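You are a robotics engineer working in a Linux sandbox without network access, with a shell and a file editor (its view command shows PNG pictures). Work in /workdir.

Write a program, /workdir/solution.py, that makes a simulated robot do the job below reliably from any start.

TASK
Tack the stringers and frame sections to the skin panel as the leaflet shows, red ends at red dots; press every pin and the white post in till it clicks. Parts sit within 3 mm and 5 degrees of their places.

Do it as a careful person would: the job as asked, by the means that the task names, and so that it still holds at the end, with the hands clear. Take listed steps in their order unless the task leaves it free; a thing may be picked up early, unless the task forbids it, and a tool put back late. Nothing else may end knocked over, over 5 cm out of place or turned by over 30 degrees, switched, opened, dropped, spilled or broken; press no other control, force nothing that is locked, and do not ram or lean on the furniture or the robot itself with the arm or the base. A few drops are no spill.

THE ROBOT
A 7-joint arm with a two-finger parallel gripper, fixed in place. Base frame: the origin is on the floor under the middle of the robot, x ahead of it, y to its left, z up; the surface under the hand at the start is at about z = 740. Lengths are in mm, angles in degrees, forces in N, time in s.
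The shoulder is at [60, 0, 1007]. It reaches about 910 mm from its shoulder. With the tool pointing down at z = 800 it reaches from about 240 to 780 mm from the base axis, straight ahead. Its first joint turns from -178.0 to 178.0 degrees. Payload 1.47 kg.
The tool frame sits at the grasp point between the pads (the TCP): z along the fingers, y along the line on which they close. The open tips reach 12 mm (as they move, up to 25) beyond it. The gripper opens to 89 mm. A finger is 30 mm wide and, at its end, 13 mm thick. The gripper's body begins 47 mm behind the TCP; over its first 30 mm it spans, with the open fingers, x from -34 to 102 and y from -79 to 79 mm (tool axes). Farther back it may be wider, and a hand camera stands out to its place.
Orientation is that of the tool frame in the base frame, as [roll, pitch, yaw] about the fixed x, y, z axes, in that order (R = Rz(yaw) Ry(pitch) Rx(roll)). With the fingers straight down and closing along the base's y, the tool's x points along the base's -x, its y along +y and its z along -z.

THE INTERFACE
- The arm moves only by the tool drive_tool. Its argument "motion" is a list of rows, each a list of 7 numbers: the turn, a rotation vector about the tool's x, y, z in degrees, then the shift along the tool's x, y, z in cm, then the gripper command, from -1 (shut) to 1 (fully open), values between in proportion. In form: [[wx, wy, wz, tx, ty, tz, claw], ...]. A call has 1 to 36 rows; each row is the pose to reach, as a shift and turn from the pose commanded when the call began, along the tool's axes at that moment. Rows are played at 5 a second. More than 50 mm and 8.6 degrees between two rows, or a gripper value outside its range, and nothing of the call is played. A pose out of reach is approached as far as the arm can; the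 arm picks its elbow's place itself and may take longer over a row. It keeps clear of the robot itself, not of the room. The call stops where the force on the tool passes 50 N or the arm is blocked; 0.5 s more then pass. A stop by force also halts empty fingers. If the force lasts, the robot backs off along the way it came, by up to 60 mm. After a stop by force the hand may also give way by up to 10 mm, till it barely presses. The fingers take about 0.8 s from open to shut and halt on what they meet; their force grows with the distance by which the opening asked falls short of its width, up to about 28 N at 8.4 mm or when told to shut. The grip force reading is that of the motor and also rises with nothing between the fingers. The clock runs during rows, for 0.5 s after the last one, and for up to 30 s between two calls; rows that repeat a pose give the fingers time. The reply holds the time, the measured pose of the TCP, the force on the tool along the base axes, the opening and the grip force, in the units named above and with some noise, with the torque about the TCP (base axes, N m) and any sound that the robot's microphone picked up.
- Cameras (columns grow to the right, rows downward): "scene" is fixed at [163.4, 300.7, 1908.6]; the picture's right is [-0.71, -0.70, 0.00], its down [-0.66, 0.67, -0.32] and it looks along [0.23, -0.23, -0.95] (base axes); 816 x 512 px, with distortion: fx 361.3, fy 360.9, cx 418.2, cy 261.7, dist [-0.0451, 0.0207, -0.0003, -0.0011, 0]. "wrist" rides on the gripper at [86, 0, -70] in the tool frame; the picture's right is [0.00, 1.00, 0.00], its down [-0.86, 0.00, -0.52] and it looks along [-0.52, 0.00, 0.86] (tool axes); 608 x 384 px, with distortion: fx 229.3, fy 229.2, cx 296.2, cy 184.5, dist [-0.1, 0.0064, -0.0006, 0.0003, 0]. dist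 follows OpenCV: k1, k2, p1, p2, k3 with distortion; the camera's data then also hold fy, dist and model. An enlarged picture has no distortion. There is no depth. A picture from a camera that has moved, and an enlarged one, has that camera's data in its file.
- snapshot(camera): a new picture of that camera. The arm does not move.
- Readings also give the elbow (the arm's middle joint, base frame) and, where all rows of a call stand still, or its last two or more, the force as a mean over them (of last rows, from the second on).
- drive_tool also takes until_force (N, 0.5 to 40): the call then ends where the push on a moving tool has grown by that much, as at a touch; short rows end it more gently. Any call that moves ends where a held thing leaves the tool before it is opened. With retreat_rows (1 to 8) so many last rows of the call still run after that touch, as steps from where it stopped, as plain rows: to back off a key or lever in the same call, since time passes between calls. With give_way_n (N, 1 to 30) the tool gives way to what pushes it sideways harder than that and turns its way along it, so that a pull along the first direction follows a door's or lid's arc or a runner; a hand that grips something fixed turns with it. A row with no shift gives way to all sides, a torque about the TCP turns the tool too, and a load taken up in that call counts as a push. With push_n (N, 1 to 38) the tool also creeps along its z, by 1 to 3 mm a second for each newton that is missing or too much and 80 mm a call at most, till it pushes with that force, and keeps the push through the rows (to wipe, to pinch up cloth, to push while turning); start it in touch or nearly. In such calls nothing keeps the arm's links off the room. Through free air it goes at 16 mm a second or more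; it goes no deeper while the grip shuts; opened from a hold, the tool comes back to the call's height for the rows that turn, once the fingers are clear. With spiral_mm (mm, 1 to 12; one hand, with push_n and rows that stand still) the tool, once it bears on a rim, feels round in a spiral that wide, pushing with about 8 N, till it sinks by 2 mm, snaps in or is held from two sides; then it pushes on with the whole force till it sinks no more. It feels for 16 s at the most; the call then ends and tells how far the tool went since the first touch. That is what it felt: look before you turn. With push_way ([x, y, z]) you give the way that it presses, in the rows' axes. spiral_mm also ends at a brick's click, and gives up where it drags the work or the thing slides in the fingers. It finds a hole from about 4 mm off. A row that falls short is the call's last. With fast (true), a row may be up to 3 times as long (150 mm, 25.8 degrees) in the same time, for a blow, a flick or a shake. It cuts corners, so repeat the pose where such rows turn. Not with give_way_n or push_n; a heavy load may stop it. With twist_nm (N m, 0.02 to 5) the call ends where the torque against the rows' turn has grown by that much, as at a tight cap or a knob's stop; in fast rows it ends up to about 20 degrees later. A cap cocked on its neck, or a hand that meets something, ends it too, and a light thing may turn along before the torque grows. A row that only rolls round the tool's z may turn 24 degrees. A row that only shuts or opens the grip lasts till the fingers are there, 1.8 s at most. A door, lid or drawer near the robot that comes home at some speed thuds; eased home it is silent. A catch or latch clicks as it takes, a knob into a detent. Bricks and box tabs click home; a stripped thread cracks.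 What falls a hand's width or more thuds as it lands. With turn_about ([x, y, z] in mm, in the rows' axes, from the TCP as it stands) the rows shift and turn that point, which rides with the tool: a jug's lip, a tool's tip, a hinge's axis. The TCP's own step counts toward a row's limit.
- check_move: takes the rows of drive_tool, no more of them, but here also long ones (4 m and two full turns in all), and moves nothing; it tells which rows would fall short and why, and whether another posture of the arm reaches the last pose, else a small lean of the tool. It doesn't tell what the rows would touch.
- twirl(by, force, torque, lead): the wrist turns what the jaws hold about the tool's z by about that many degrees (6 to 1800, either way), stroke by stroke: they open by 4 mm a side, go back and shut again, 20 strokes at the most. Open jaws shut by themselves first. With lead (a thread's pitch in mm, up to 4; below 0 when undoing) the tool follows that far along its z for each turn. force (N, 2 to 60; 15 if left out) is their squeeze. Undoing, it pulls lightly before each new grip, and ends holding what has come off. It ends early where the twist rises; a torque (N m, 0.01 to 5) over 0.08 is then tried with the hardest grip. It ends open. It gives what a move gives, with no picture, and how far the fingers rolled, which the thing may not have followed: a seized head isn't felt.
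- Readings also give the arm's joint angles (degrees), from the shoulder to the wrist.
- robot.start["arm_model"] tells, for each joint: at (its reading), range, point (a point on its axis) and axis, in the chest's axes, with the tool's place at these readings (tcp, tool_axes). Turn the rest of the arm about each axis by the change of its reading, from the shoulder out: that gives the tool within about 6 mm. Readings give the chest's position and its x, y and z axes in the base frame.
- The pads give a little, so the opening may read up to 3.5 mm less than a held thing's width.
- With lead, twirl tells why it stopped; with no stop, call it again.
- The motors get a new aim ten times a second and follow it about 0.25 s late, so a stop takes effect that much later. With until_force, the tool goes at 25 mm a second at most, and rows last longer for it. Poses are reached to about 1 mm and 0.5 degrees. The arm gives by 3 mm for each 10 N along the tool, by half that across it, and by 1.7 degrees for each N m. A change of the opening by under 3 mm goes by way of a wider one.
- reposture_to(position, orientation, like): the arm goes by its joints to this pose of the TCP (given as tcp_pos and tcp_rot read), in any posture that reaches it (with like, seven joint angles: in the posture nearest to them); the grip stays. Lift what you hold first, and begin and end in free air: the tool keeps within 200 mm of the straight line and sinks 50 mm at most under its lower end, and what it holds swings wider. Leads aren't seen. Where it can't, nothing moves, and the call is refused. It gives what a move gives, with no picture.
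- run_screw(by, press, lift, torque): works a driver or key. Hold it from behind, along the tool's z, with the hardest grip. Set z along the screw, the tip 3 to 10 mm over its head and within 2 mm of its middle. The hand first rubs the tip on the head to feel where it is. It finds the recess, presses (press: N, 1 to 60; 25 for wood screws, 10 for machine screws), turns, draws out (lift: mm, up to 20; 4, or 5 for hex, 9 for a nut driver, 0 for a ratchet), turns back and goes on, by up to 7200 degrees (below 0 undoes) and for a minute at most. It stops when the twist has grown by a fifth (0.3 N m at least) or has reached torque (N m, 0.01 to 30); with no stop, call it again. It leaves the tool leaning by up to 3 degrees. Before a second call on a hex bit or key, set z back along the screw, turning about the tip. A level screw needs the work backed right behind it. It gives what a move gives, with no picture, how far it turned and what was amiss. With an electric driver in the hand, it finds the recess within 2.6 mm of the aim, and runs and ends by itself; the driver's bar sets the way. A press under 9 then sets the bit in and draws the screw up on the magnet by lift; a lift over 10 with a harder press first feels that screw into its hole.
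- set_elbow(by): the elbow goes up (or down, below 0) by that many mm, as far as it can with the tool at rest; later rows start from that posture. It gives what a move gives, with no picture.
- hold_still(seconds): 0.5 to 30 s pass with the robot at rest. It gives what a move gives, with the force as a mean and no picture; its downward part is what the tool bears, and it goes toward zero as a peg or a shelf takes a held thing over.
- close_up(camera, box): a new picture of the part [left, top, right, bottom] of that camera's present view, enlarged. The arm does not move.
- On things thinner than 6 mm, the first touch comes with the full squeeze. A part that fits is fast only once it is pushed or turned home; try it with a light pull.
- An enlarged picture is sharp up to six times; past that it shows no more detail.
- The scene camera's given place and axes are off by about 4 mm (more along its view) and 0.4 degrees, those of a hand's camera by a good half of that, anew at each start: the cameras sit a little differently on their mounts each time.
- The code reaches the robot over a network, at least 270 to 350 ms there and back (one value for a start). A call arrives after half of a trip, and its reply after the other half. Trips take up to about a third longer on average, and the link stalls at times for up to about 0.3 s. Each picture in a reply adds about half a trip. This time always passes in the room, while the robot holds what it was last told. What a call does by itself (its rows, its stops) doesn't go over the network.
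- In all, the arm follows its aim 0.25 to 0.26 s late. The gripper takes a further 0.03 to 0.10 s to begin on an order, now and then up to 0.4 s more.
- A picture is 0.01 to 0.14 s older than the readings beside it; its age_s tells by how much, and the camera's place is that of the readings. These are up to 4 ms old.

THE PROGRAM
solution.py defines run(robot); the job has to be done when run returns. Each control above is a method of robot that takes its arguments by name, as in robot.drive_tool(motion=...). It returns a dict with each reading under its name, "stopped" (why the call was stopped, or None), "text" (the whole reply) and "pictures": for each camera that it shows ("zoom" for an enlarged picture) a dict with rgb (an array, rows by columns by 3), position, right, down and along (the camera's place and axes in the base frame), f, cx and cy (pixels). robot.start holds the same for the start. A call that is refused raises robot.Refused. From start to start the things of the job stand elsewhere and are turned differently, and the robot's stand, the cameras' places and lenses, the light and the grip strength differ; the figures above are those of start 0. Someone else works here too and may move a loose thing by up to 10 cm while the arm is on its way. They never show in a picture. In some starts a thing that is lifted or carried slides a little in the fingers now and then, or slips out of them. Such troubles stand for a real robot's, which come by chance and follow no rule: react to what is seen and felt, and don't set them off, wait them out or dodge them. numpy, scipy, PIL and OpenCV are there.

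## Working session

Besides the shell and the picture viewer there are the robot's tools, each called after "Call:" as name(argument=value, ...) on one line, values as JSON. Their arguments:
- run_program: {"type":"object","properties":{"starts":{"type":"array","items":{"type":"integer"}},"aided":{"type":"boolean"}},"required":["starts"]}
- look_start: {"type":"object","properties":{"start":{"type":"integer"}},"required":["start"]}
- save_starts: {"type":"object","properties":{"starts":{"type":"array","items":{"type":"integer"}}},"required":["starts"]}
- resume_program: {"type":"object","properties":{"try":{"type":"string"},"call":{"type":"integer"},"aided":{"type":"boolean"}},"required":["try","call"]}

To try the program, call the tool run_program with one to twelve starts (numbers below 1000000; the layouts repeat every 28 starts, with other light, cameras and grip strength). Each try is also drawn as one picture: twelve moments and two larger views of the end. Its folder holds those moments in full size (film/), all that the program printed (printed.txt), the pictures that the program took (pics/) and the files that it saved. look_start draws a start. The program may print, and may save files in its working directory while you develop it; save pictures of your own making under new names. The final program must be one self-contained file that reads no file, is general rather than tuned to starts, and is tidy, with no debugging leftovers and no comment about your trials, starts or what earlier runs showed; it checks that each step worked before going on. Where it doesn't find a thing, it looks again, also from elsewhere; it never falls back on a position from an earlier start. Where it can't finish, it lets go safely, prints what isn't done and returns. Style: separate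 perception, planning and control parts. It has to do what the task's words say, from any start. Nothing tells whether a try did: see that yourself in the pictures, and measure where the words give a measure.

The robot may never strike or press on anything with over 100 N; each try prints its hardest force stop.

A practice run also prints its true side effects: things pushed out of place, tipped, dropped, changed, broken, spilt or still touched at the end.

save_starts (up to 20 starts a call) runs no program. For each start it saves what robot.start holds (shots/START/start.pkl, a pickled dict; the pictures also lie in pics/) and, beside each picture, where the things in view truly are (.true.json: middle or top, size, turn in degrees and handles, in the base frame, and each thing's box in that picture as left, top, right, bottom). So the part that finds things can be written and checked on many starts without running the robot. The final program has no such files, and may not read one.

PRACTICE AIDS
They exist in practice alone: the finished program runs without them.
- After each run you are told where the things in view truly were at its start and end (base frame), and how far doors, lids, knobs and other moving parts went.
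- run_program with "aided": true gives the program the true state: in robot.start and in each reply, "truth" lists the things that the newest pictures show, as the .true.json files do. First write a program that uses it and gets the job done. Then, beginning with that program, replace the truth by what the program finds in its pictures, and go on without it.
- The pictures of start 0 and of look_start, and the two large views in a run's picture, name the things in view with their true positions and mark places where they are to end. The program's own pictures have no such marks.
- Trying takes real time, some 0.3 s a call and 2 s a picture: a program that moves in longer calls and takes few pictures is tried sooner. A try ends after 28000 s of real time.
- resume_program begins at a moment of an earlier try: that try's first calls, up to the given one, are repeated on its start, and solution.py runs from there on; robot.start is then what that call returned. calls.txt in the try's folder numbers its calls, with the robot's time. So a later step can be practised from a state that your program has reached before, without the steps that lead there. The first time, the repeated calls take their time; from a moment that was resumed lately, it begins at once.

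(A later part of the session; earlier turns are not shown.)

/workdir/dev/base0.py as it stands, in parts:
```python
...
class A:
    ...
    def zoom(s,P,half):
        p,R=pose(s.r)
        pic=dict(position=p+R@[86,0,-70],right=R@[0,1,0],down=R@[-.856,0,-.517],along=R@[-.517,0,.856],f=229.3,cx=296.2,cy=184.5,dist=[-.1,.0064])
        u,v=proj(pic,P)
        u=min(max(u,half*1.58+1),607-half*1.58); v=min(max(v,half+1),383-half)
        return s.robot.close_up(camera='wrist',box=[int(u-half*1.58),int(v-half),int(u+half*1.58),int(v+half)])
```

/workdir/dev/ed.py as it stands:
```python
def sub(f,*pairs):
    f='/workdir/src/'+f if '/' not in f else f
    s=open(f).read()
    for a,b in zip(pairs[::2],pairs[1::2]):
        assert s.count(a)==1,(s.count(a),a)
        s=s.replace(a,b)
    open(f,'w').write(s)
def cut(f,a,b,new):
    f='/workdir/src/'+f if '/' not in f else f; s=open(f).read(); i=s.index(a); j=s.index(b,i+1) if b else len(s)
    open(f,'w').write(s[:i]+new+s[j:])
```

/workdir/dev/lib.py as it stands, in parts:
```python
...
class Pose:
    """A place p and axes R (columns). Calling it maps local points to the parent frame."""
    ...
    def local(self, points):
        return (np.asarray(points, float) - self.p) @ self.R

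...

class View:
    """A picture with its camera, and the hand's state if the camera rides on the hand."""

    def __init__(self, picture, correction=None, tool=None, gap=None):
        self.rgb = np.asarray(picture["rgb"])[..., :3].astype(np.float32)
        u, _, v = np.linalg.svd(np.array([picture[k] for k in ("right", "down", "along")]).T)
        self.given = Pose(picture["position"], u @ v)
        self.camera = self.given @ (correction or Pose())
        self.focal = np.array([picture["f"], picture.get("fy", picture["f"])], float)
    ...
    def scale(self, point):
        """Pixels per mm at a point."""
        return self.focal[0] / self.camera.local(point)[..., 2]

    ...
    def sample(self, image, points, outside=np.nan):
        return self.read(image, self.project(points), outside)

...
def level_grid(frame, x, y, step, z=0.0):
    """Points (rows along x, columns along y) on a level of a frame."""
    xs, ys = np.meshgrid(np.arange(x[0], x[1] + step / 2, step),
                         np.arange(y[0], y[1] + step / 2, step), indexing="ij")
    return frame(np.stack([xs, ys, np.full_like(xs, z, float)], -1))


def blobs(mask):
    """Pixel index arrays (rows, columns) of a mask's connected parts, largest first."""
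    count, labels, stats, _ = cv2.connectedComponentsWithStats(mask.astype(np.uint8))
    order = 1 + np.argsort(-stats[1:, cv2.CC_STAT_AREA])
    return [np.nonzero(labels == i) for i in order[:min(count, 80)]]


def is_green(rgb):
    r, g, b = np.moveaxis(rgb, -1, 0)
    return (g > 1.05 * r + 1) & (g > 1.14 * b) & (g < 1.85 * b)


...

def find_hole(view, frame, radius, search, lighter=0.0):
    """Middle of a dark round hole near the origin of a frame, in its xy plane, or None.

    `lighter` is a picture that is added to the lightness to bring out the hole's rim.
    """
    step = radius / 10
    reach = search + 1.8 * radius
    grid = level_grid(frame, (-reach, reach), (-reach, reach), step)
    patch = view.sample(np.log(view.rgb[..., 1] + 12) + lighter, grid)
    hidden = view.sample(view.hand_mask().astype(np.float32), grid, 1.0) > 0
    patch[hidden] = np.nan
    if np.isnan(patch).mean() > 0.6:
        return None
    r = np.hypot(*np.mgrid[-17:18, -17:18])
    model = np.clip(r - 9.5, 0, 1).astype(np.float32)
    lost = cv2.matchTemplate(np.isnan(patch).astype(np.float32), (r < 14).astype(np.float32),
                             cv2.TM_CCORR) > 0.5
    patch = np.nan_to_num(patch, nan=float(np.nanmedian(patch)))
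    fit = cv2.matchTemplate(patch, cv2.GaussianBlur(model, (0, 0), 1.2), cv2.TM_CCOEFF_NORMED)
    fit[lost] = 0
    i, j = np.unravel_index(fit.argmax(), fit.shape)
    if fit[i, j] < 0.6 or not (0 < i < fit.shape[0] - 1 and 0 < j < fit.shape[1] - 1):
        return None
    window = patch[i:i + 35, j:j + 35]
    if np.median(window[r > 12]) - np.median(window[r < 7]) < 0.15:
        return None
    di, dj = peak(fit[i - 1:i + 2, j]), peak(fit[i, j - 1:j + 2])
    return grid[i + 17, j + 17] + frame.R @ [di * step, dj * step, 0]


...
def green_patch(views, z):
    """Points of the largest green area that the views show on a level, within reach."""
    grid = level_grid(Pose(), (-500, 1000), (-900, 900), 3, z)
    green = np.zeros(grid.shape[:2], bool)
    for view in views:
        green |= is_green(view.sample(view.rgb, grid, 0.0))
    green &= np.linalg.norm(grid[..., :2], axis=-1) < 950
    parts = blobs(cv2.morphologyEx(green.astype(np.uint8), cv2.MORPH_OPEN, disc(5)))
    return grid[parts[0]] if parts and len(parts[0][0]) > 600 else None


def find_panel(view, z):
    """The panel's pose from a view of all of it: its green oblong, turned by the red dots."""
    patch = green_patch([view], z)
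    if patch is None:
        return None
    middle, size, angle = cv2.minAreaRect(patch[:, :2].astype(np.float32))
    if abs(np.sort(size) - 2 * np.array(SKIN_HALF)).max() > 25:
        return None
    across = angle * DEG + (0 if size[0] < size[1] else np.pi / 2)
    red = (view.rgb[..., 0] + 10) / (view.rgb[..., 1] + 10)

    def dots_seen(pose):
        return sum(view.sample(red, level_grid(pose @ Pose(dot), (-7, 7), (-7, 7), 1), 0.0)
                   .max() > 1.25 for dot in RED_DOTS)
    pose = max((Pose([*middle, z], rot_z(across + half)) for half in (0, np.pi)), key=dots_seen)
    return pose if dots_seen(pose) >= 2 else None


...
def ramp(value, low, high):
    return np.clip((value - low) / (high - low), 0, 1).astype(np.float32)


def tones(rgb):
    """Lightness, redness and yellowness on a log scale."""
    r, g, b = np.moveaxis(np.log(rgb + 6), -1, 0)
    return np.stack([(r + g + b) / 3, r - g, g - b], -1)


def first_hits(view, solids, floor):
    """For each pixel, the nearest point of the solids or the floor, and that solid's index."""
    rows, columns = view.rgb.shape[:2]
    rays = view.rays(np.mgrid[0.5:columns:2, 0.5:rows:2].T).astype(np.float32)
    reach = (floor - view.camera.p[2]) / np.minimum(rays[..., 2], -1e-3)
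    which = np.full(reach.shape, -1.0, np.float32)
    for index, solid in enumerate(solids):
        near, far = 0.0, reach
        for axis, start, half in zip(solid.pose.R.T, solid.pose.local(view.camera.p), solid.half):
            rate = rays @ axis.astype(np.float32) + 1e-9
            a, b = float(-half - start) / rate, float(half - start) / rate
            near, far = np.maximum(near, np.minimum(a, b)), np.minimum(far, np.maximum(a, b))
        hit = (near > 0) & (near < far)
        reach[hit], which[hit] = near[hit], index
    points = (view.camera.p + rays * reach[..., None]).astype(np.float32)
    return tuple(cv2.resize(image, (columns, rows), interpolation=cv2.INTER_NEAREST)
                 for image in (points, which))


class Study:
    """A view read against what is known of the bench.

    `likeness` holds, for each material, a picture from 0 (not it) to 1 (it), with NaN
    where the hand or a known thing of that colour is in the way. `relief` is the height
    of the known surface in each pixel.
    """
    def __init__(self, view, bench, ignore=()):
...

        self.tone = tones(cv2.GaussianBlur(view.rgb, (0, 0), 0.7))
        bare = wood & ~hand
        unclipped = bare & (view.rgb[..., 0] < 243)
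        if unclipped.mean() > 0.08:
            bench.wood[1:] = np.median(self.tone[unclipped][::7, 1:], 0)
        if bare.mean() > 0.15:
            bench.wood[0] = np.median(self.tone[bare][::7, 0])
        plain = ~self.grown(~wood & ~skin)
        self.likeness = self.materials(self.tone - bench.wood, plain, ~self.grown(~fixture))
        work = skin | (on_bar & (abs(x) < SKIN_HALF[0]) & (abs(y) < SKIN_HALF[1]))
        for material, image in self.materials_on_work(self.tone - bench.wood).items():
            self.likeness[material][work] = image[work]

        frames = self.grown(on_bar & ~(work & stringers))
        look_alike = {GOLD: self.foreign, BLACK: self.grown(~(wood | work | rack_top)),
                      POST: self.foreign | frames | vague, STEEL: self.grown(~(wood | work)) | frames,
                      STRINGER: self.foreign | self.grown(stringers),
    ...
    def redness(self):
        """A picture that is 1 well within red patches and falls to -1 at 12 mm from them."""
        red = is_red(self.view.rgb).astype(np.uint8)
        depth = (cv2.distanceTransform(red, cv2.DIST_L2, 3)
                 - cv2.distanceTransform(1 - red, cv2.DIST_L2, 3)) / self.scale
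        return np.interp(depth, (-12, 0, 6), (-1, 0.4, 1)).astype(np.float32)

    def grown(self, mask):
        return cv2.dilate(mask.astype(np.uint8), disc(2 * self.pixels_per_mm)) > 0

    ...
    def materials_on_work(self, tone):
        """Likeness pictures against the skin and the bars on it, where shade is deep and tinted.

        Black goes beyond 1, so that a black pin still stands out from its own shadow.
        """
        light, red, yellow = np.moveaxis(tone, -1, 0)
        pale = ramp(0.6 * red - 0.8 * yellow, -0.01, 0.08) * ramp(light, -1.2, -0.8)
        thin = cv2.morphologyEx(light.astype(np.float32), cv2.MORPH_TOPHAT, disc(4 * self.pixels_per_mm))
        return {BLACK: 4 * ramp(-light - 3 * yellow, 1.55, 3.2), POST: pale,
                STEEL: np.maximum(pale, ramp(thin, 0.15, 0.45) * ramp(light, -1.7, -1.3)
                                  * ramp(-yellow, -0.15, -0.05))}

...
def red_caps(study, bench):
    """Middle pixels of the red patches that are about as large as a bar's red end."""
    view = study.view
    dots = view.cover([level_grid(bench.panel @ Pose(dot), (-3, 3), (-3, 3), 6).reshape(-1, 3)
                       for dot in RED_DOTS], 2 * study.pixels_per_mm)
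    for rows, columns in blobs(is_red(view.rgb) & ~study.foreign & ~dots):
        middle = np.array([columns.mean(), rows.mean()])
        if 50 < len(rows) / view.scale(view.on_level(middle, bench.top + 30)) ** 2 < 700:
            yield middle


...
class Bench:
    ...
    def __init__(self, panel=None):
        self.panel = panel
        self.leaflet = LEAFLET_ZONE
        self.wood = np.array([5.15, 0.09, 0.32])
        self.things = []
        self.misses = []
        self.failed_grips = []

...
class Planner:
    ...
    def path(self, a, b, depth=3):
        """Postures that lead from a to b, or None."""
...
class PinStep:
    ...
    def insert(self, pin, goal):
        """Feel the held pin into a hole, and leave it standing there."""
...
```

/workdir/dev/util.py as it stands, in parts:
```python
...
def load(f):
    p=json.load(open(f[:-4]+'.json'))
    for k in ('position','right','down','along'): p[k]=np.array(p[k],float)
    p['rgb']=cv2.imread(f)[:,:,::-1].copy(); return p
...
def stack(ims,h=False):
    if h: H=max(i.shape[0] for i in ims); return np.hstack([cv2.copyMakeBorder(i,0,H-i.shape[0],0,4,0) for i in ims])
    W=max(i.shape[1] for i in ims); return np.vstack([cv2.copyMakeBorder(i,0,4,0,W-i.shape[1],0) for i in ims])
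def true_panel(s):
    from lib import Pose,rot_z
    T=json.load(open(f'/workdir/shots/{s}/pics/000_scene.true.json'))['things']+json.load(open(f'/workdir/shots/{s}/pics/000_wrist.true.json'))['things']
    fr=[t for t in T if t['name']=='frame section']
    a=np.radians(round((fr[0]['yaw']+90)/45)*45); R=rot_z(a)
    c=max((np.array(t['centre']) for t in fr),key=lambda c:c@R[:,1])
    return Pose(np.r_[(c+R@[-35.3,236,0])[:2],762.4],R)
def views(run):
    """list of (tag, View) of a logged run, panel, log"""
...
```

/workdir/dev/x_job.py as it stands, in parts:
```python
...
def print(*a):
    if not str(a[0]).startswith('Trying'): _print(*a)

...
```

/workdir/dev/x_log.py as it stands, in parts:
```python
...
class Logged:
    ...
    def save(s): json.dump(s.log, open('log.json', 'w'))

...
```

```bash
cd /workdir && python3 - <<'E'
import sys; sys.path.insert(0,'dev')
from lib import *; from util import *
for run,lo in (('051_start66',800),('051_start17',950),('051_start62',790),('051_start67',750),('051_start68',600),('051_start69',1240)):
    V,P,L=views(run); last=None
    print(run)
    for v in V:
        if v.n<lo and last is not None: continue
        w=[(tuple(P.local(t[1]).round().astype(int).tolist()),round(t[4],2)) for t in v.meta.get('things',[]) if t[0]=='white post']
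        if w!=last and w: print('  ',v.n,v.tag,w)
        if w: last=w
E
```

```text
051_start66
   53  [((-123, -198, -13), 0.83)]
   800  [((-55, 186, 13), 0.48), ((-122, -199, -13), 0.54)]
   836  [((-122, -199, -13), 0.54)]
   841  [((-122, -199, -13), 0.54), ((-34, 155, 47), 0.67), ((60, 155, 27), 0.66), ((-51, 169, 24), 0.45)]
   851  [((-122, -199, -13), 0.54), ((-34, 155, 47), 0.67), ((-51, 169, 24), 0.45)]
   860  [((-122, -199, -13), 0.54), ((-32, 154, 28), 0.73), ((63, 154, 43), 0.71), ((49, 167, 27), 0.53), ((-44, 167, 27), 0.52), ((89, -77, 16), 0.46)]
   863  [((-122, -199, -13), 0.54), ((-32, 154, 28), 0.73), ((89, -77, 16), 0.46), ((53, 138, 40), 0.42)]
   869  [((-122, -199, -13), 0.54), ((89, -77, 16), 0.46), ((53, 138, 40), 0.42)]
   873  [((-122, -199, -13), 0.54), ((89, -77, 16), 0.46)]
   879  [((-122, -199, -13), 0.54), ((89, -77, 16), 0.46), ((61, 154, 45), 0.66), ((-36, 153, 29), 0.77), ((-50, 167, 22), 0.46), ((44, 167, 32), 0.46)]
   882  [((-122, -199, -13), 0.54), ((89, -77, 16), 0.46), ((61, 154, 45), 0.66), ((44, 167, 32), 0.46)]
   888  [((-122, -199, -13), 0.54), ((89, -77, 16), 0.46), ((61, 154, 45), 0.66)]
   897  [((-122, -199, -13), 0.54), ((89, -77, 16), 0.46), ((61, 153, 47), 0.65), ((-35, 153, 29), 0.77), ((-50, 166, 33), 0.5)]
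   900  [((-122, -199, -13), 0.54), ((89, -77, 16), 0.46), ((-35, 153, 29), 0.77), ((67, 142, 39), 0.42)]
   903  [((-122, -199, -13), 0.54), ((89, -77, 16), 0.46), ((-35, 153, 29), 0.77)]
   917  [((-122, -199, -13), 0.54), ((89, -77, 16), 0.46), ((62, 155, 45), 0.64), ((-30, 152, 48), 0.65), ((49, 168, 22), 0.47), ((-44, 168, 23), 0.46)]
   920  [((-122, -199, -13), 0.54), ((89, -77, 16), 0.46), ((62, 155, 45), 0.64), ((-30, 152, 48), 0.65)]
   923  [((-122, -199, -13), 0.54), ((89, -77, 16), 0.46), ((62, 155, 45), 0.64)]
   935  [((-122, -199, -13), 0.54), ((89, -77, 16), 0.46), ((61, 155, 47), 0.67), ((-36, 154, 44), 0.7), ((-51, 167, 23), 0.47), ((47, 168, 22), 0.43)]
   938  [((-122, -199, -13), 0.54), ((89, -77, 16), 0.46), ((-36, 154, 44), 0.7), ((-51, 167, 23), 0.47)]
   948  [((-122, -199, -13), 0.54), ((89, -77, 16), 0.46), ((-36, 154, 44), 0.7), ((63, 153, 45), 0.48)]
   953  [((-122, -199, -13), 0.54), ((89, -77, 16), 0.46), ((-32, 152, 47), 0.69), ((63, 155, 29), 0.77), ((-46, 168, 21), 0.48), ((49, 168, 27), 0.45)]
   956  [((-122, -199, -13), 0.54), ((89, -77, 16), 0.46), ((-32, 152, 47), 0.69), ((63, 155, 29), 0.77), ((49, 168, 27), 0.45)]
   959  [((-122, -199, -13), 0.54), ((89, -77, 16), 0.46), ((63, 155, 29), 0.77), ((49, 168, 27), 0.45)]
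   971  [((-122, -199, -13), 0.54), ((89, -77, 16), 0.46), ((61, 154, 48), 0.67), ((-35, 154, 46), 0.72), ((45, 167, 28), 0.46), ((-50, 167, 29), 0.46), ((1, -77, 16), 0.47)]
   974  [((-122, -199, -13), 0.54), ((89, -77, 16), 0.46), ((61, 154, 48), 0.67), ((-35, 154, 46), 0.72), ((45, 167, 28), 0.46), ((-50, 167, 29), 0.46)]
   980  [((-122, -199, -13), 0.54), ((61, 154, 48), 0.67), ((-35, 154, 46), 0.72), ((45, 167, 28), 0.46), ((-50, 167, 29), 0.46)]
   989  [((-122, -199, -13), 0.54), ((61, 154, 48), 0.67), ((-35, 154, 46), 0.72), ((45, 167, 28), 0.46), ((-50, 167, 29), 0.46), ((-111, -66, 34), 0.53)]
   993  [((-122, -199, -13), 0.54), ((61, 154, 48), 0.67), ((-35, 154, 46), 0.72), ((45, 167, 28), 0.46), ((-50, 167, 29), 0.46)]
   996  [((61, 154, 48), 0.67), ((-35, 154, 46), 0.72), ((45, 167, 28), 0.46), ((-50, 167, 29), 0.46), ((-118, -199, -13), 0.46)]
   1009 survey [((61, 154, 48), 0.67), ((-35, 154, 46), 0.72), ((45, 167, 28), 0.46), ((-50, 167, 29), 0.46), ((-122, -199, -13), 0.92)]
   1039  [((-122, -199, -13), 0.95), ((-47, 151, 45), 0.57), ((-120, 74, 33), 0.55), ((68, 155, 44), 0.7), ((-26, 155, 42), 0.55)]
   1042  [((-122, -199, -13), 0.95), ((-47, 151, 45), 0.57), ((-120, 74, 33), 0.55), ((-26, 155, 42), 0.55)]
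   1045  [((-122, -199, -13), 0.95), ((-47, 151, 45), 0.57), ((-120, 74, 33), 0.55)]
   1058  [((-122, -199, -13), 0.95), ((-32, 151, 47), 0.67), ((65, 154, 30), 0.74), ((49, 167, 26), 0.52), ((-45, 167, 25), 0.49), ((-98, -79, 18), 0.51), ((-2, -78, 17), 0.47)]
   1061  [((-122, -199, -13), 0.95), ((-32, 151, 47), 0.67), ((65, 154, 30), 0.74), ((49, 167, 26), 0.52), ((-45, 167, 25), 0.49)]
   1076  [((-32, 151, 47), 0.67), ((65, 154, 30), 0.74), ((49, 167, 26), 0.52), ((-45, 167, 25), 0.49), ((-122, -199, -13), 0.92)]
   1079  [((-32, 151, 47), 0.67), ((65, 154, 30), 0.74), ((49, 167, 26), 0.52), ((-45, 167, 25), 0.49), ((-122, -199, -13), 0.63)]
   1084  [((-32, 151, 47), 0.67), ((65, 154, 30), 0.74), ((49, 167, 26), 0.52), ((-45, 167, 25), 0.49), ((-121, -198, -13), 0.72)]
   1089 hand [((-32, 151, 47), 0.67), ((65, 154, 30), 0.74), ((49, 167, 26), 0.52), ((-45, 167, 25), 0.49), ((-122, -197, -13), 0.72)]
   1100  [((-32, 151, 47), 0.67), ((65, 154, 30), 0.74), ((49, 167, 26), 0.52), ((-45, 167, 25), 0.49), ((-40, -260, -13), 0.72)]
   1103  [((-32, 151, 47), 0.67), ((65, 154, 30), 0.74), ((49, 167, 26), 0.52), ((-45, 167, 25), 0.49), ((-41, -258, -13), 0.8)]
   1109  [((-32, 151, 47), 0.67), ((65, 154, 30), 0.74), ((49, 167, 26), 0.52), ((-45, 167, 25), 0.49), ((-41, -259, -12), 0.74)]
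   1140  [((-32, 151, 47), 0.67), ((65, 154, 30), 0.74), ((49, 167, 26), 0.52), ((-45, 167, 25), 0.49), ((0, 260, -13), 0.74)]
   1145  [((-1, 261, -13), 0.94), ((62, 155, 47), 0.69), ((-32, 152, 46), 0.69), ((47, 167, 22), 0.43), ((-47, 165, 32), 0.49)]
   1148  [((62, 155, 47), 0.69), ((-32, 152, 46), 0.69), ((47, 167, 22), 0.43), ((-47, 165, 32), 0.49), ((-1, 261, -13), 0.92)]
   1153  [((62, 155, 47), 0.69), ((-32, 152, 46), 0.69), ((47, 167, 22), 0.43), ((-47, 165, 32), 0.49), ((-1, 261, -12), 0.85)]
051_start17
   52  [((-133, -338, -13), 0.9), ((43, 183, 15), 0.42), ((-53, 182, 15), 0.43)]
   950 hand [((-81, -478, -12), 0.77)]
   971  [((-80, 260, -13), 0.77)]
   976  [((-80, 260, -13), 0.77), ((-33, 153, 30), 0.69), ((61, 155, 45), 0.63), ((48, 166, 21), 0.42), ((-47, 166, 24), 0.44)]
   979  [((61, 155, 45), 0.63), ((-76, 262, -13), 0.56)]
   982  [((61, 155, 45), 0.63), ((-75, 262, -13), 0.63)]
   994  [((-75, 261, -13), 0.97), ((60, 154, 46), 0.63), ((-35, 154, 29), 0.75), ((46, 167, 25), 0.43), ((-50, 167, 22), 0.5)]
   997  [((-75, 261, -13), 0.97), ((60, 154, 46), 0.63), ((-35, 154, 29), 0.75), ((46, 167, 25), 0.43)]
   1001  [((-75, 261, -13), 0.97), ((60, 154, 46), 0.63)]
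   1008  [((60, 154, 46), 0.63), ((-75, 262, -13), 0.59)]
   1013  [((-75, 262, -13), 0.97), ((-35, 154, 29), 0.72), ((59, 154, 29), 0.66), ((-50, 167, 22), 0.47), ((46, 168, 20), 0.41)]
   1016  [((-75, 262, -13), 0.97), ((-35, 154, 29), 0.72), ((-50, 167, 22), 0.47)]
   1032  [((-75, 262, -13), 0.97), ((-50, 167, 22), 0.47), ((64, 155, 30), 0.71), ((-31, 154, 47), 0.57), ((50, 168, 23), 0.44), ((-96, -77, 18), 0.49)]
   1037  [((-96, -77, 18), 0.49), ((-76, 263, -13), 0.56)]
   1054  [((-76, 263, -13), 0.56), ((65, 154, 30), 0.72), ((-32, 154, 30), 0.59), ((50, 167, 34), 0.41), ((-44, 167, 26), 0.41), ((-97, -78, 18), 0.47)]
   1057  [((-76, 263, -13), 0.56), ((65, 154, 30), 0.72), ((-97, -78, 18), 0.47)]
   1067  [((65, 154, 30), 0.72), ((-97, -78, 18), 0.47), ((-75, 262, -13), 0.83)]
   1072  [((-97, -78, 18), 0.47), ((-75, 262, -13), 0.98), ((-35, 154, 30), 0.72), ((60, 155, 44), 0.6), ((-51, 167, 22), 0.45)]
   1075  [((-97, -78, 18), 0.47), ((-35, 154, 30), 0.72), ((60, 155, 44), 0.6), ((-51, 167, 22), 0.45), ((-76, 262, -13), 0.85)]
   1080  [((-97, -78, 18), 0.47), ((-35, 154, 30), 0.72), ((60, 155, 44), 0.6), ((-51, 167, 22), 0.45), ((-76, 261, -12), 0.83)]
051_start62
   51  [((-183, -225, -13), 0.91)]
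   790 hand [((-182, -226, -12), 0.83)]
   803  [((0, 260, -13), 0.83)]
   808  [((0, 263, -13), 0.96), ((-34, 153, 30), 0.71), ((60, 155, 47), 0.64), ((47, 165, 26), 0.42), ((-47, 166, 19), 0.46)]
   811  [((0, 263, -13), 0.96), ((-34, 153, 30), 0.71), ((60, 155, 47), 0.64), ((47, 165, 26), 0.42)]
   814  [((0, 263, -13), 0.96)]
   817  [((1, 264, -13), 0.64)]
   826  [((0, 263, -13), 0.95), ((-37, 154, 29), 0.79), ((60, 155, 48), 0.67), ((-51, 168, 22), 0.45), ((45, 168, 24), 0.44)]
   830  [((0, 263, -13), 0.95), ((-37, 154, 29), 0.79), ((60, 155, 48), 0.67), ((45, 168, 24), 0.44)]
   833  [((0, 263, -13), 0.95), ((-37, 154, 29), 0.79), ((60, 155, 48), 0.67), ((57, 137, 42), 0.41)]
   836  [((-37, 154, 29), 0.79), ((60, 155, 48), 0.67), ((57, 137, 42), 0.41), ((2, 264, -13), 0.61)]
   840  [((60, 155, 48), 0.67), ((57, 137, 42), 0.41), ((2, 264, -13), 0.61)]
   845  [((0, 263, -13), 0.97), ((-36, 154, 29), 0.73), ((60, 152, 47), 0.66), ((45, 168, 26), 0.42), ((-50, 167, 27), 0.46)]
   848  [((0, 263, -13), 0.97), ((-36, 154, 29), 0.73), ((-50, 167, 27), 0.46)]
   851  [((0, 264, -13), 0.63)]
   864  [((0, 263, -13), 0.89), ((-33, 151, 44), 0.62), ((62, 154, 29), 0.76), ((49, 168, 21), 0.43), ((-45, 167, 24), 0.46)]
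   867  [((0, 263, -13), 0.89), ((-33, 151, 44), 0.62), ((-45, 167, 24), 0.46)]
   886  [((0, 263, -13), 0.94), ((-32, 151, 47), 0.68), ((63, 154, 29), 0.77), ((-45, 168, 28), 0.48), ((49, 167, 26), 0.47)]
   889  [((-32, 151, 47), 0.68), ((63, 154, 29), 0.77), ((-45, 168, 28), 0.48), ((49, 167, 26), 0.47), ((1, 263, -13), 0.94)]
   894  [((-32, 151, 47), 0.68), ((63, 154, 29), 0.77), ((-45, 168, 28), 0.48), ((49, 167, 26), 0.47), ((0, 263, -13), 0.79)]
   899 hand [((-32, 151, 47), 0.68), ((63, 154, 29), 0.77), ((-45, 168, 28), 0.48), ((49, 167, 26), 0.47), ((0, 262, -13), 0.79)]
   923  [((-32, 151, 47), 0.68), ((63, 154, 29), 0.77), ((-45, 168, 28), 0.48), ((49, 167, 26), 0.47), ((0, 260, -13), 0.79)]
   928  [((-45, 168, 28), 0.48), ((49, 167, 26), 0.47), ((2, 259, -13), 0.95), ((-36, 155, 47), 0.65), ((62, 151, 47), 0.65)]
   931  [((-45, 168, 28), 0.48), ((49, 167, 26), 0.47), ((-36, 155, 47), 0.65), ((62, 151, 47), 0.65), ((1, 259, -13), 0.93)]
   936  [((-45, 168, 28), 0.48), ((49, 167, 26), 0.47), ((-36, 155, 47), 0.65), ((62, 151, 47), 0.65), ((1, 259, -13), 0.82)]
051_start67
   51  [((-144, -213, -13), 0.95), ((-51, 182, 15), 0.43), ((45, 182, 15), 0.43)]
   753 hand [((-51, 182, 15), 0.43), ((45, 182, 15), 0.43), ((-144, -212, -13), 0.78)]
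   769  [((-51, 182, 15), 0.43), ((45, 182, 15), 0.43), ((-20, 260, -13), 0.78)]
   774  [((-18, 263, -13), 0.94), ((-33, 154, 29), 0.7), ((62, 156, 46), 0.66), ((-47, 166, 22), 0.47)]
   777  [((-33, 154, 29), 0.7), ((62, 156, 46), 0.66), ((-18, 262, -13), 0.65)]
   780  [((62, 156, 46), 0.66), ((-18, 264, -13), 0.61)]
   787  [((-18, 264, -13), 0.61)]
   792  [((-19, 262, -13), 0.97), ((-38, 152, 47), 0.67), ((62, 154, 44), 0.64), ((-49, 166, 33), 0.47), ((46, 167, 24), 0.4)]
   795  [((-19, 262, -13), 0.97), ((-38, 152, 47), 0.67), ((-49, 166, 33), 0.47)]
   799  [((-38, 152, 47), 0.67), ((-49, 166, 33), 0.47), ((-19, 263, -13), 0.56)]
   806  [((-38, 152, 47), 0.67), ((-49, 166, 33), 0.47), ((-19, 263, -13), 0.63)]
   811  [((-19, 262, -13), 0.89), ((-31, 154, 47), 0.61), ((67, 155, 30), 0.71), ((51, 167, 22), 0.47), ((-95, -77, 17), 0.47)]
   817  [((-31, 154, 47), 0.61), ((-95, -77, 17), 0.47), ((-19, 262, -13), 0.52)]
   823  [((-31, 154, 47), 0.61), ((-95, -77, 17), 0.47), ((-20, 263, -13), 0.63)]
   833  [((-95, -77, 17), 0.47), ((-20, 262, -13), 0.91), ((-31, 153, 47), 0.57), ((65, 154, 29), 0.78), ((51, 167, 30), 0.47), ((-44, 167, 26), 0.48)]
   836  [((-95, -77, 17), 0.47), ((-31, 153, 47), 0.57), ((65, 154, 29), 0.78), ((51, 167, 30), 0.47), ((-44, 167, 26), 0.48), ((-19, 263, -13), 0.91)]
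   841  [((-95, -77, 17), 0.47), ((-31, 153, 47), 0.57), ((65, 154, 29), 0.78), ((51, 167, 30), 0.47), ((-44, 167, 26), 0.48), ((-19, 262, -13), 0.79)]
   846 hand [((-95, -77, 17), 0.47), ((-31, 153, 47), 0.57), ((65, 154, 29), 0.78), ((51, 167, 30), 0.47), ((-44, 167, 26), 0.48), ((-19, 261, -13), 0.79)]
051_start68
   51  [((31, -498, -13), 0.9), ((44, 182, 15), 0.43), ((-51, 182, 15), 0.43)]
   602 survey [((44, 182, 15), 0.43), ((-51, 182, 15), 0.43), ((29, -497, -13), 0.64)]
   631 survey [((31, -498, -13), 0.82), ((-46, 194, 47), 0.56), ((51, 184, 43), 0.55), ((-54, 185, 13), 0.48)]
   662  [((31, -497, -13), 0.9)]
   724  [((29, -497, -13), 0.79)]
   729  [((29, -497, -13), 0.74)]
051_start69
   53  [((-142, -429, -13), 0.93), ((44, 183, 15), 0.43)]
   1241 hand [((-141, -429, -12), 0.78)]
   1258  [((-20, 260, -13), 0.78)]
   1263  [((-19, 257, -13), 0.97), ((62, 155, 46), 0.66), ((-31, 152, 47), 0.65), ((47, 164, 31), 0.45), ((-48, 166, 22), 0.54), ((-93, -77, 17), 0.41)]
   1266  [((-19, 257, -13), 0.97), ((62, 155, 46), 0.66), ((47, 164, 31), 0.45), ((-93, -77, 17), 0.41), ((-9, 44, 19), 0.41)]
   1269  [((62, 155, 46), 0.66), ((47, 164, 31), 0.45), ((-93, -77, 17), 0.41), ((-9, 44, 19), 0.41), ((-19, 258, -13), 0.66)]
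   1272  [((62, 155, 46), 0.66), ((-93, -77, 17), 0.41), ((-19, 258, -13), 0.67)]
   1276  [((62, 155, 46), 0.66), ((-93, -77, 17), 0.41), ((-19, 258, -13), 0.64)]
   1281  [((-18, 257, -13), 0.97), ((61, 154, 45), 0.61), ((-34, 153, 30), 0.75), ((-49, 167, 27), 0.53), ((45, 167, 20), 0.46), ((-89, -77, 17), 0.43)]
   1284  [((-18, 257, -13), 0.97), ((61, 154, 45), 0.61), ((-34, 153, 30), 0.75), ((45, 167, 20), 0.46), ((-89, -77, 17), 0.43)]
   1288  [((61, 154, 45), 0.61), ((-89, -77, 17), 0.43), ((-19, 259, -13), 0.71)]
   1291  [((61, 154, 45), 0.61), ((-89, -77, 17), 0.43), ((-19, 258, -13), 0.66)]
   1295  [((-89, -77, 17), 0.43), ((-19, 258, -13), 0.66), ((67, 155, 44), 0.48)]
   1300  [((-89, -77, 17), 0.43), ((-19, 258, -13), 0.96), ((-35, 154, 30), 0.72), ((60, 154, 28), 0.69), ((44, 167, 23), 0.45), ((-52, 167, 23), 0.5)]
   1303  [((-89, -77, 17), 0.43), ((-35, 154, 30), 0.72), ((60, 154, 28), 0.69), ((-52, 167, 23), 0.5), ((-20, 258, -13), 0.65)]
   1309  [((-89, -77, 17), 0.43), ((-35, 154, 30), 0.72), ((-52, 167, 23), 0.5), ((-19, 258, -13), 0.62)]
   1318  [((-89, -77, 17), 0.43), ((-20, 258, -13), 0.92), ((-33, 154, 22), 0.7), ((65, 154, 30), 0.72), ((50, 167, 22), 0.48), ((-44, 168, 23), 0.49)]
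   1321  [((-89, -77, 17), 0.43), ((-20, 258, -13), 0.92), ((-33, 154, 22), 0.7), ((-44, 168, 23), 0.49)]
   1336  [((-89, -77, 17), 0.43), ((-44, 168, 23), 0.49), ((-20, 258, -13), 0.93), ((-31, 153, 47), 0.59), ((65, 154, 46), 0.69), ((50, 167, 23), 0.46)]
   1339  [((-89, -77, 17), 0.43), ((-44, 168, 23), 0.49), ((-31, 153, 47), 0.59), ((65, 154, 46), 0.69), ((50, 167, 23), 0.46), ((-19, 258, -13), 0.93)]
   1344  [((-89, -77, 17), 0.43), ((-44, 168, 23), 0.49), ((-31, 153, 47), 0.59), ((65, 154, 46), 0.69), ((50, 167, 23), 0.46), ((-19, 257, -13), 0.82)]
```

Call:
save_starts(starts=[15,112,113,114,115,116,117,118,119,120,121,122,123,124,125,126,127,128,129,140])

```text
shots/15: start.pkl, pics/000_scene.true.json, pics/000_wrist.true.json
shots/112: start.pkl, pics/000_scene.true.json, pics/000_wrist.true.json
shots/113: start.pkl, pics/000_scene.true.json, pics/000_wrist.true.json
shots/114: start.pkl, pics/000_scene.true.json, pics/000_wrist.true.json
shots/115: start.pkl, pics/000_scene.true.json, pics/000_wrist.true.json
shots/116: start.pkl, pics/000_scene.true.json, pics/000_wrist.true.json
shots/117: start.pkl, pics/000_scene.true.json, pics/000_wrist.true.json
shots/118: start.pkl, pics/000_scene.true.json, pics/000_wrist.true.json
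shots/119: start.pkl, pics/000_scene.true.json, pics/000_wrist.true.json
shots/120: start.pkl, pics/000_scene.true.json, pics/000_wrist.true.json
shots/121: start.pkl, pics/000_scene.true.json, pics/000_wrist.true.json
shots/122: start.pkl, pics/000_scene.true.json, pics/000_wrist.true.json
shots/123: start.pkl, pics/000_scene.true.json, pics/000_wrist.true.json
shots/124: start.pkl, pics/000_scene.true.json, pics/000_wrist.true.json
shots/125: start.pkl, pics/000_scene.true.json, pics/000_wrist.true.json
shots/126: start.pkl, pics/000_scene.true.json, pics/000_wrist.true.json
shots/127: start.pkl, pics/000_scene.true.json, pics/000_wrist.true.json
shots/128: start.pkl, pics/000_scene.true.json, pics/000_wrist.true.json
shots/129: start.pkl, pics/000_scene.true.json, pics/000_wrist.true.json
shots/140: start.pkl, pics/000_scene.true.json, pics/000_wrist.true.json
```

Call:
save_starts(starts=[141,142,143,144,145,146,147,148,149,150,151,152,153,154,155,156,157,168,169,170])

```text
shots/141: start.pkl, pics/000_scene.true.json, pics/000_wrist.true.json
shots/142: start.pkl, pics/000_scene.true.json, pics/000_wrist.true.json
shots/143: start.pkl, pics/000_scene.true.json, pics/000_wrist.true.json
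shots/144: start.pkl, pics/000_scene.true.json, pics/000_wrist.true.json
shots/145: start.pkl, pics/000_scene.true.json, pics/000_wrist.true.json
shots/146: start.pkl, pics/000_scene.true.json, pics/000_wrist.true.json
shots/147: start.pkl, pics/000_scene.true.json, pics/000_wrist.true.json
shots/148: start.pkl, pics/000_scene.true.json, pics/000_wrist.true.json
shots/149: start.pkl, pics/000_scene.true.json, pics/000_wrist.true.json
shots/150: start.pkl, pics/000_scene.true.json, pics/000_wrist.true.json
shots/151: start.pkl, pics/000_scene.true.json, pics/000_wrist.true.json
shots/152: start.pkl, pics/000_scene.true.json, pics/000_wrist.true.json
shots/153: start.pkl, pics/000_scene.true.json, pics/000_wrist.true.json
shots/154: start.pkl, pics/000_scene.true.json, pics/000_wrist.true.json
shots/155: start.pkl, pics/000_scene.true.json, pics/000_wrist.true.json
shots/156: start.pkl, pics/000_scene.true.json, pics/000_wrist.true.json
shots/157: start.pkl, pics/000_scene.true.json, pics/000_wrist.true.json
shots/168: start.pkl, pics/000_scene.true.json, pics/000_wrist.true.json
shots/169: start.pkl, pics/000_scene.true.json, pics/000_wrist.true.json
shots/170: start.pkl, pics/000_scene.true.json, pics/000_wrist.true.json
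```

Call:
save_starts(starts=[171,172,173,174,175,176,177,178,179,180,181,182,183,184,185,196,197,198,199,200])

```text
shots/171: start.pkl, pics/000_scene.true.json, pics/000_wrist.true.json
shots/172: start.pkl, pics/000_scene.true.json, pics/000_wrist.true.json
shots/173: start.pkl, pics/000_scene.true.json, pics/000_wrist.true.json
shots/174: start.pkl, pics/000_scene.true.json, pics/000_wrist.true.json
shots/175: start.pkl, pics/000_scene.true.json, pics/000_wrist.true.json
shots/176: start.pkl, pics/000_scene.true.json, pics/000_wrist.true.json
shots/177: start.pkl, pics/000_scene.true.json, pics/000_wrist.true.json
shots/178: start.pkl, pics/000_scene.true.json, pics/000_wrist.true.json
shots/179: start.pkl, pics/000_scene.true.json, pics/000_wrist.true.json
shots/180: start.pkl, pics/000_scene.true.json, pics/000_wrist.true.json
shots/181: start.pkl, pics/000_scene.true.json, pics/000_wrist.true.json
shots/182: start.pkl, pics/000_scene.true.json, pics/000_wrist.true.json
shots/183: start.pkl, pics/000_scene.true.json, pics/000_wrist.true.json
shots/184: start.pkl, pics/000_scene.true.json, pics/000_wrist.true.json
shots/185: start.pkl, pics/000_scene.true.json, pics/000_wrist.true.json
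shots/196: start.pkl, pics/000_scene.true.json, pics/000_wrist.true.json
shots/197: start.pkl, pics/000_scene.true.json, pics/000_wrist.true.json
shots/198: start.pkl, pics/000_scene.true.json, pics/000_wrist.true.json
shots/199: start.pkl, pics/000_scene.true.json, pics/000_wrist.true.json
shots/200: start.pkl, pics/000_scene.true.json, pics/000_wrist.true.json
```

```bash
cd /workdir && cat > dev/t50.py <<'E'
import sys; sys.path.insert(0,'dev')
from lib import *; from util import *
import os
rows=[]
for s in sorted(map(int,os.listdir('shots'))):
    try: P=true_panel(s)
    except Exception as e: print(s,'no panel'); continue
    st=pickle.load(open(f'shots/{s}/start.pkl','rb'))
    v=View(st['pictures']['wrist']); t=tones(v.rgb).astype(np.float32)
    def med(pts):
        x=v.sample(t,pts.reshape(-1,3)); x=x[~np.isnan(x).any(1)]
        return np.median(x,0) if len(x)>15 else np.full(3,np.nan)
    wood=med(np.vstack([level_grid(P,(150,220),(-600,600),10,-22).reshape(-1,3),level_grid(P,(-180,200),(420,620),10,-22).reshape(-1,3),level_grid(P,(-180,200),(-620,-420),10,-22).reshape(-1,3)]))
    skin=med(level_grid(P,(-110,110),(-160,160),10))
    rows.append(np.r_[s,wood,skin-wood,(v.rgb[...,0]>250).mean()])
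R=np.array(rows); np.set_printoptions(precision=2,suppress=True,linewidth=150)
for k in (1,2,3,4,5,6,7):
    ok=R[~np.isnan(R[:,k])]; o=np.argsort(ok[:,k]); print(k,len(ok),np.percentile(ok[:,k],[0,5,25,50,75,95,100]),ok[o[:3],0],ok[o[-3:],0])
np.save('dev/casts.npy',R)
E
python3 dev/t50.py
```

```text
1 78 [4.91 5.04 5.11 5.18 5.24 5.34 5.48] [112. 180. 148.] [157.   8. 182.]
2 78 [-0.04  0.01  0.05  0.07  0.09  0.11  0.22] [176. 119. 182.] [168. 180.  15.]
3 78 [0.21 0.23 0.28 0.3  0.32 0.35 0.4 ] [119. 176. 121.] [183.  34.  15.]
4 78 [-0.51 -0.5  -0.47 -0.45 -0.43 -0.39 -0.37] [ 34. 127. 169.] [  8. 182. 128.]
5 78 [-0.29 -0.29 -0.28 -0.27 -0.25 -0.23 -0.16] [  7. 140.  28.] [  6.   8. 182.]
6 78 [-0.07 -0.05 -0.03 -0.    0.01  0.03  0.03] [  3. 143. 169.] [  2. 182.  35.]
7 78 [0.   0.   0.   0.   0.   0.05 0.36] [0. 7. 5.] [157.   8. 182.]
```

```bash
cd /workdir && cat dev/ed.py dev/build.sh && cat > /tmp/e1.py <<'E'
import sys; sys.path.insert(0,'dev')
from ed import *
cut('src/20_view.py','def is_green(rgb):','def find_hole(','''def tones(rgb):
    """Lightness, redness and yellowness on a log scale."""
    r, g, b = np.moveaxis(np.log(rgb + 6), -1, 0)
    return np.stack([(r + g + b) / 3, r - g, g - b], -1)


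def wood_tone(rgb):
    """The bench top's tone in a wide view, where it is the warmest of the large light areas."""
    tone = tones(cv2.blur(rgb, (5, 5))[::3, ::3]).reshape(-1, 3)
    light = tone[tone[:, 0] > np.percentile(tone[:, 0], 90) - 0.6]
    by_warmth = light[np.argsort(light[:, 1] + light[:, 2])]
    return np.median(by_warmth[int(0.8 * len(light)):], 0)


def balanced(rgb, wood=None):
    """A picture without its colour cast, which is read from the bench top's tone."""
    _, red, yellow = (wood_tone(rgb) if wood is None else wood) - WOOD_TONE
    return rgb * np.exp([-red, 0, yellow]).astype(np.float32)


def is_green(rgb):
    r, g, b = np.moveaxis(rgb, -1, 0)
    return (g > 1.05 * r + 1) & (g > 1.14 * b) & (g < 1.85 * b)


def is_red(rgb):
    r, g, b = np.moveaxis(rgb, -1, 0)
    return (r > 1.6 * g + 8) & (r > 1.5 * b) & (g < 1.45 * b + 12)


''')
sub('src/20_view.py','class View:','WOOD_TONE = np.array([5.15, 0.08, 0.31])\n\n\nclass View:')
cut('src/30_study.py','def tones(rgb):','def first_hits','')
sub('src/25_panel.py','green |= is_green(view.sample(view.rgb, grid, 0.0))','green |= is_green(view.sample(balanced(view.rgb), grid, 0.0))',
 '''    red = (view.rgb[..., 0] + 10) / (view.rgb[..., 1] + 10)
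''','''    redness = tones(balanced(view.rgb))[..., 1]
''','''view.sample(red, level_grid(pose @ Pose(dot), (-7, 7), (-7, 7), 1), 0.0)
                   .max() > 1.25 for''','''view.sample(redness, level_grid(pose @ Pose(dot), (-7, 7), (-7, 7), 1), 0.0)
                   .max() > 0.23 for''')
sub('src/45_paths.py','self.wood = np.array([5.15, 0.09, 0.32])','self.wood = WOOD_TONE.copy()')
sub('src/30_study.py','red = is_red(self.view.rgb).astype(np.uint8)','red = self.red.astype(np.uint8)',
'''        plain = ~self.grown(~wood & ~skin)
''','''        self.red = is_red(balanced(view.rgb, bench.wood))
        plain = ~self.grown(~wood & ~skin)
''','''        pale = ramp(0.6 * red - 0.8 * yellow, -0.01, 0.08) * ramp(light, -1.2, -0.8)
''','''        pale = (ramp(0.6 * red - 0.8 * yellow, -0.01, 0.08) * ramp(light, -1.2, -0.8)
                * ramp(-red, -0.12, -0.03))
''')
sub('src/32_bars.py','blobs(is_red(view.rgb) & ~study.foreign','blobs(study.red & ~study.foreign')
E
python3 /tmp/e1.py && dev/build.sh dev/x_log.py dev/x_job.py && cat > dev/t51.py <<'E'
import sys; sys.path.insert(0,'dev')
from lib import *; from util import *
import os
R=np.load('dev/casts.npy'); out=[]
for r in R:
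    s=int(r[0]); P=true_panel(s); st=pickle.load(open(f'shots/{s}/start.pkl','rb'))
    vs=[View(p) for p in st['pictures'].values()]
    w=wood_tone(View(st['pictures']['wrist']).rgb)
    patch=green_patch(vs,762)
    out.append(np.r_[s,w-r[1:4],np.linalg.norm(patch.mean(0)-P.p) if patch is not None else 999])
O=np.array(out); np.set_printoptions(precision=2,suppress=True)
for k in (1,2,3,4): print(np.percentile(O[:,k],[0,5,50,95,100]))
print(O[O[:,4]>40][:,[0,4]])
import glob
for d in sorted(glob.glob('runs/05[01]_*')):
    f=sorted(glob.glob(d+'/pics/*zoom.png'),key=lambda f:int(f.split('/')[-1].split('_')[0]))[0]
    v=View(load(f)); p=find_panel(v,762); L=json.load(open(d+'/log.json'))
    print(d[5:],wood_tone(v.rgb),None if p is None else (p.p-L['panel'][0]).round(1) if 'panel' in L else p.p,end='; ')
E
python3 dev/t51.py
```

```text
def sub(f,*pairs):
    f='/workdir/src/'+f if '/' not in f else f
    s=open(f).read()
    for a,b in zip(pairs[::2],pairs[1::2]):
        assert s.count(a)==1,(s.count(a),a)
        s=s.replace(a,b)
    open(f,'w').write(s)
def cut(f,a,b,new):
    f='/workdir/src/'+f if '/' not in f else f; s=open(f).read(); i=s.index(a); j=s.index(b,i+1) if b else len(s)
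    open(f,'w').write(s[:i]+new+s[j:])
#!/bin/bash
# build.sh [extra files...]: src/*.py + extras -> solution.py ; also dev/lib.py for offline use
cd /workdir; python3 - "$@" <<'P'
import glob,sys
j=lambda fs:'\n\n\n'.join(open(f).read().strip('\n') for f in fs)+'\n'
S=sorted(glob.glob('src/*.py')); open('dev/lib.py','w').write(j(S)); open('solution.py','w').write(j(S+sys.argv[1:]))
P
python3 -m py_compile solution.py && wc -l solution.py; python3 -m pyflakes solution.py 2>/dev/null | head
3074 solution.py
[-0.23 -0.19 -0.11 -0.04 -0.02]
[0.   0.01 0.02 0.03 0.09]
[0.01 0.02 0.04 0.07 0.1 ]
[ 0.72  1.14  4.12 11.08 15.23]
[]
050_start56 [4.97 0.07 0.31] [-3.1 -0.3  0.2]; 050_start57 [5.06 0.09 0.36] [ 3.2 -1.6 -0.4]; 050_start58 [ 5.1  -0.03  0.25] [ 1.8  0.7 -0.2]; 050_start59 [5.09 0.11 0.38] [-3.2  3.6  0.3]; 050_start60 [4.97 0.06 0.27] [-1.9 -1.  -0.4]; 050_start61 [5.06 0.09 0.35] [ 1.9 -0.6  0. ]; 050_start63 [5.02 0.13 0.36] [-1.3 -6.2 -0.3]; 050_start65 [5.17 0.1  0.4 ] [-1.7  2.4  0.2]; 051_start14 [5.06 0.02 0.31] [-0.4 -2.5  0.1]; 051_start15 [5.04 0.22 0.42] [439.   70.5 762. ]; 051_start16 [5.05 0.14 0.39] [-1.9 -0.6 -0.3]; 051_start17 [5.12 0.14 0.33] [-1.1 -0.3 -0.1]; 051_start62 [5.08 0.09 0.36] [-4.1  3.1 -0. ]; 051_start64 [5.12 0.11 0.36] [-1.2  0.3 -0.4]; 051_start66 [5.01 0.04 0.31] [ 1.1 -0.5  0.2]; 051_start67 [5.04 0.1  0.4 ] [-0.  -0.4 -0.2]; 051_start68 [5.06 0.11 0.34] [ 0.6 -2.6  0.2]; 051_start69 [4.97 0.05 0.3 ] [-0.4  7.  -0.1]; 051_start84 [5.1  0.02 0.32] [-0.2  3.8  0.2]; 051_start86 [5.08 0.08 0.32] [-0.8 -0.6 -0.3]; 
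```

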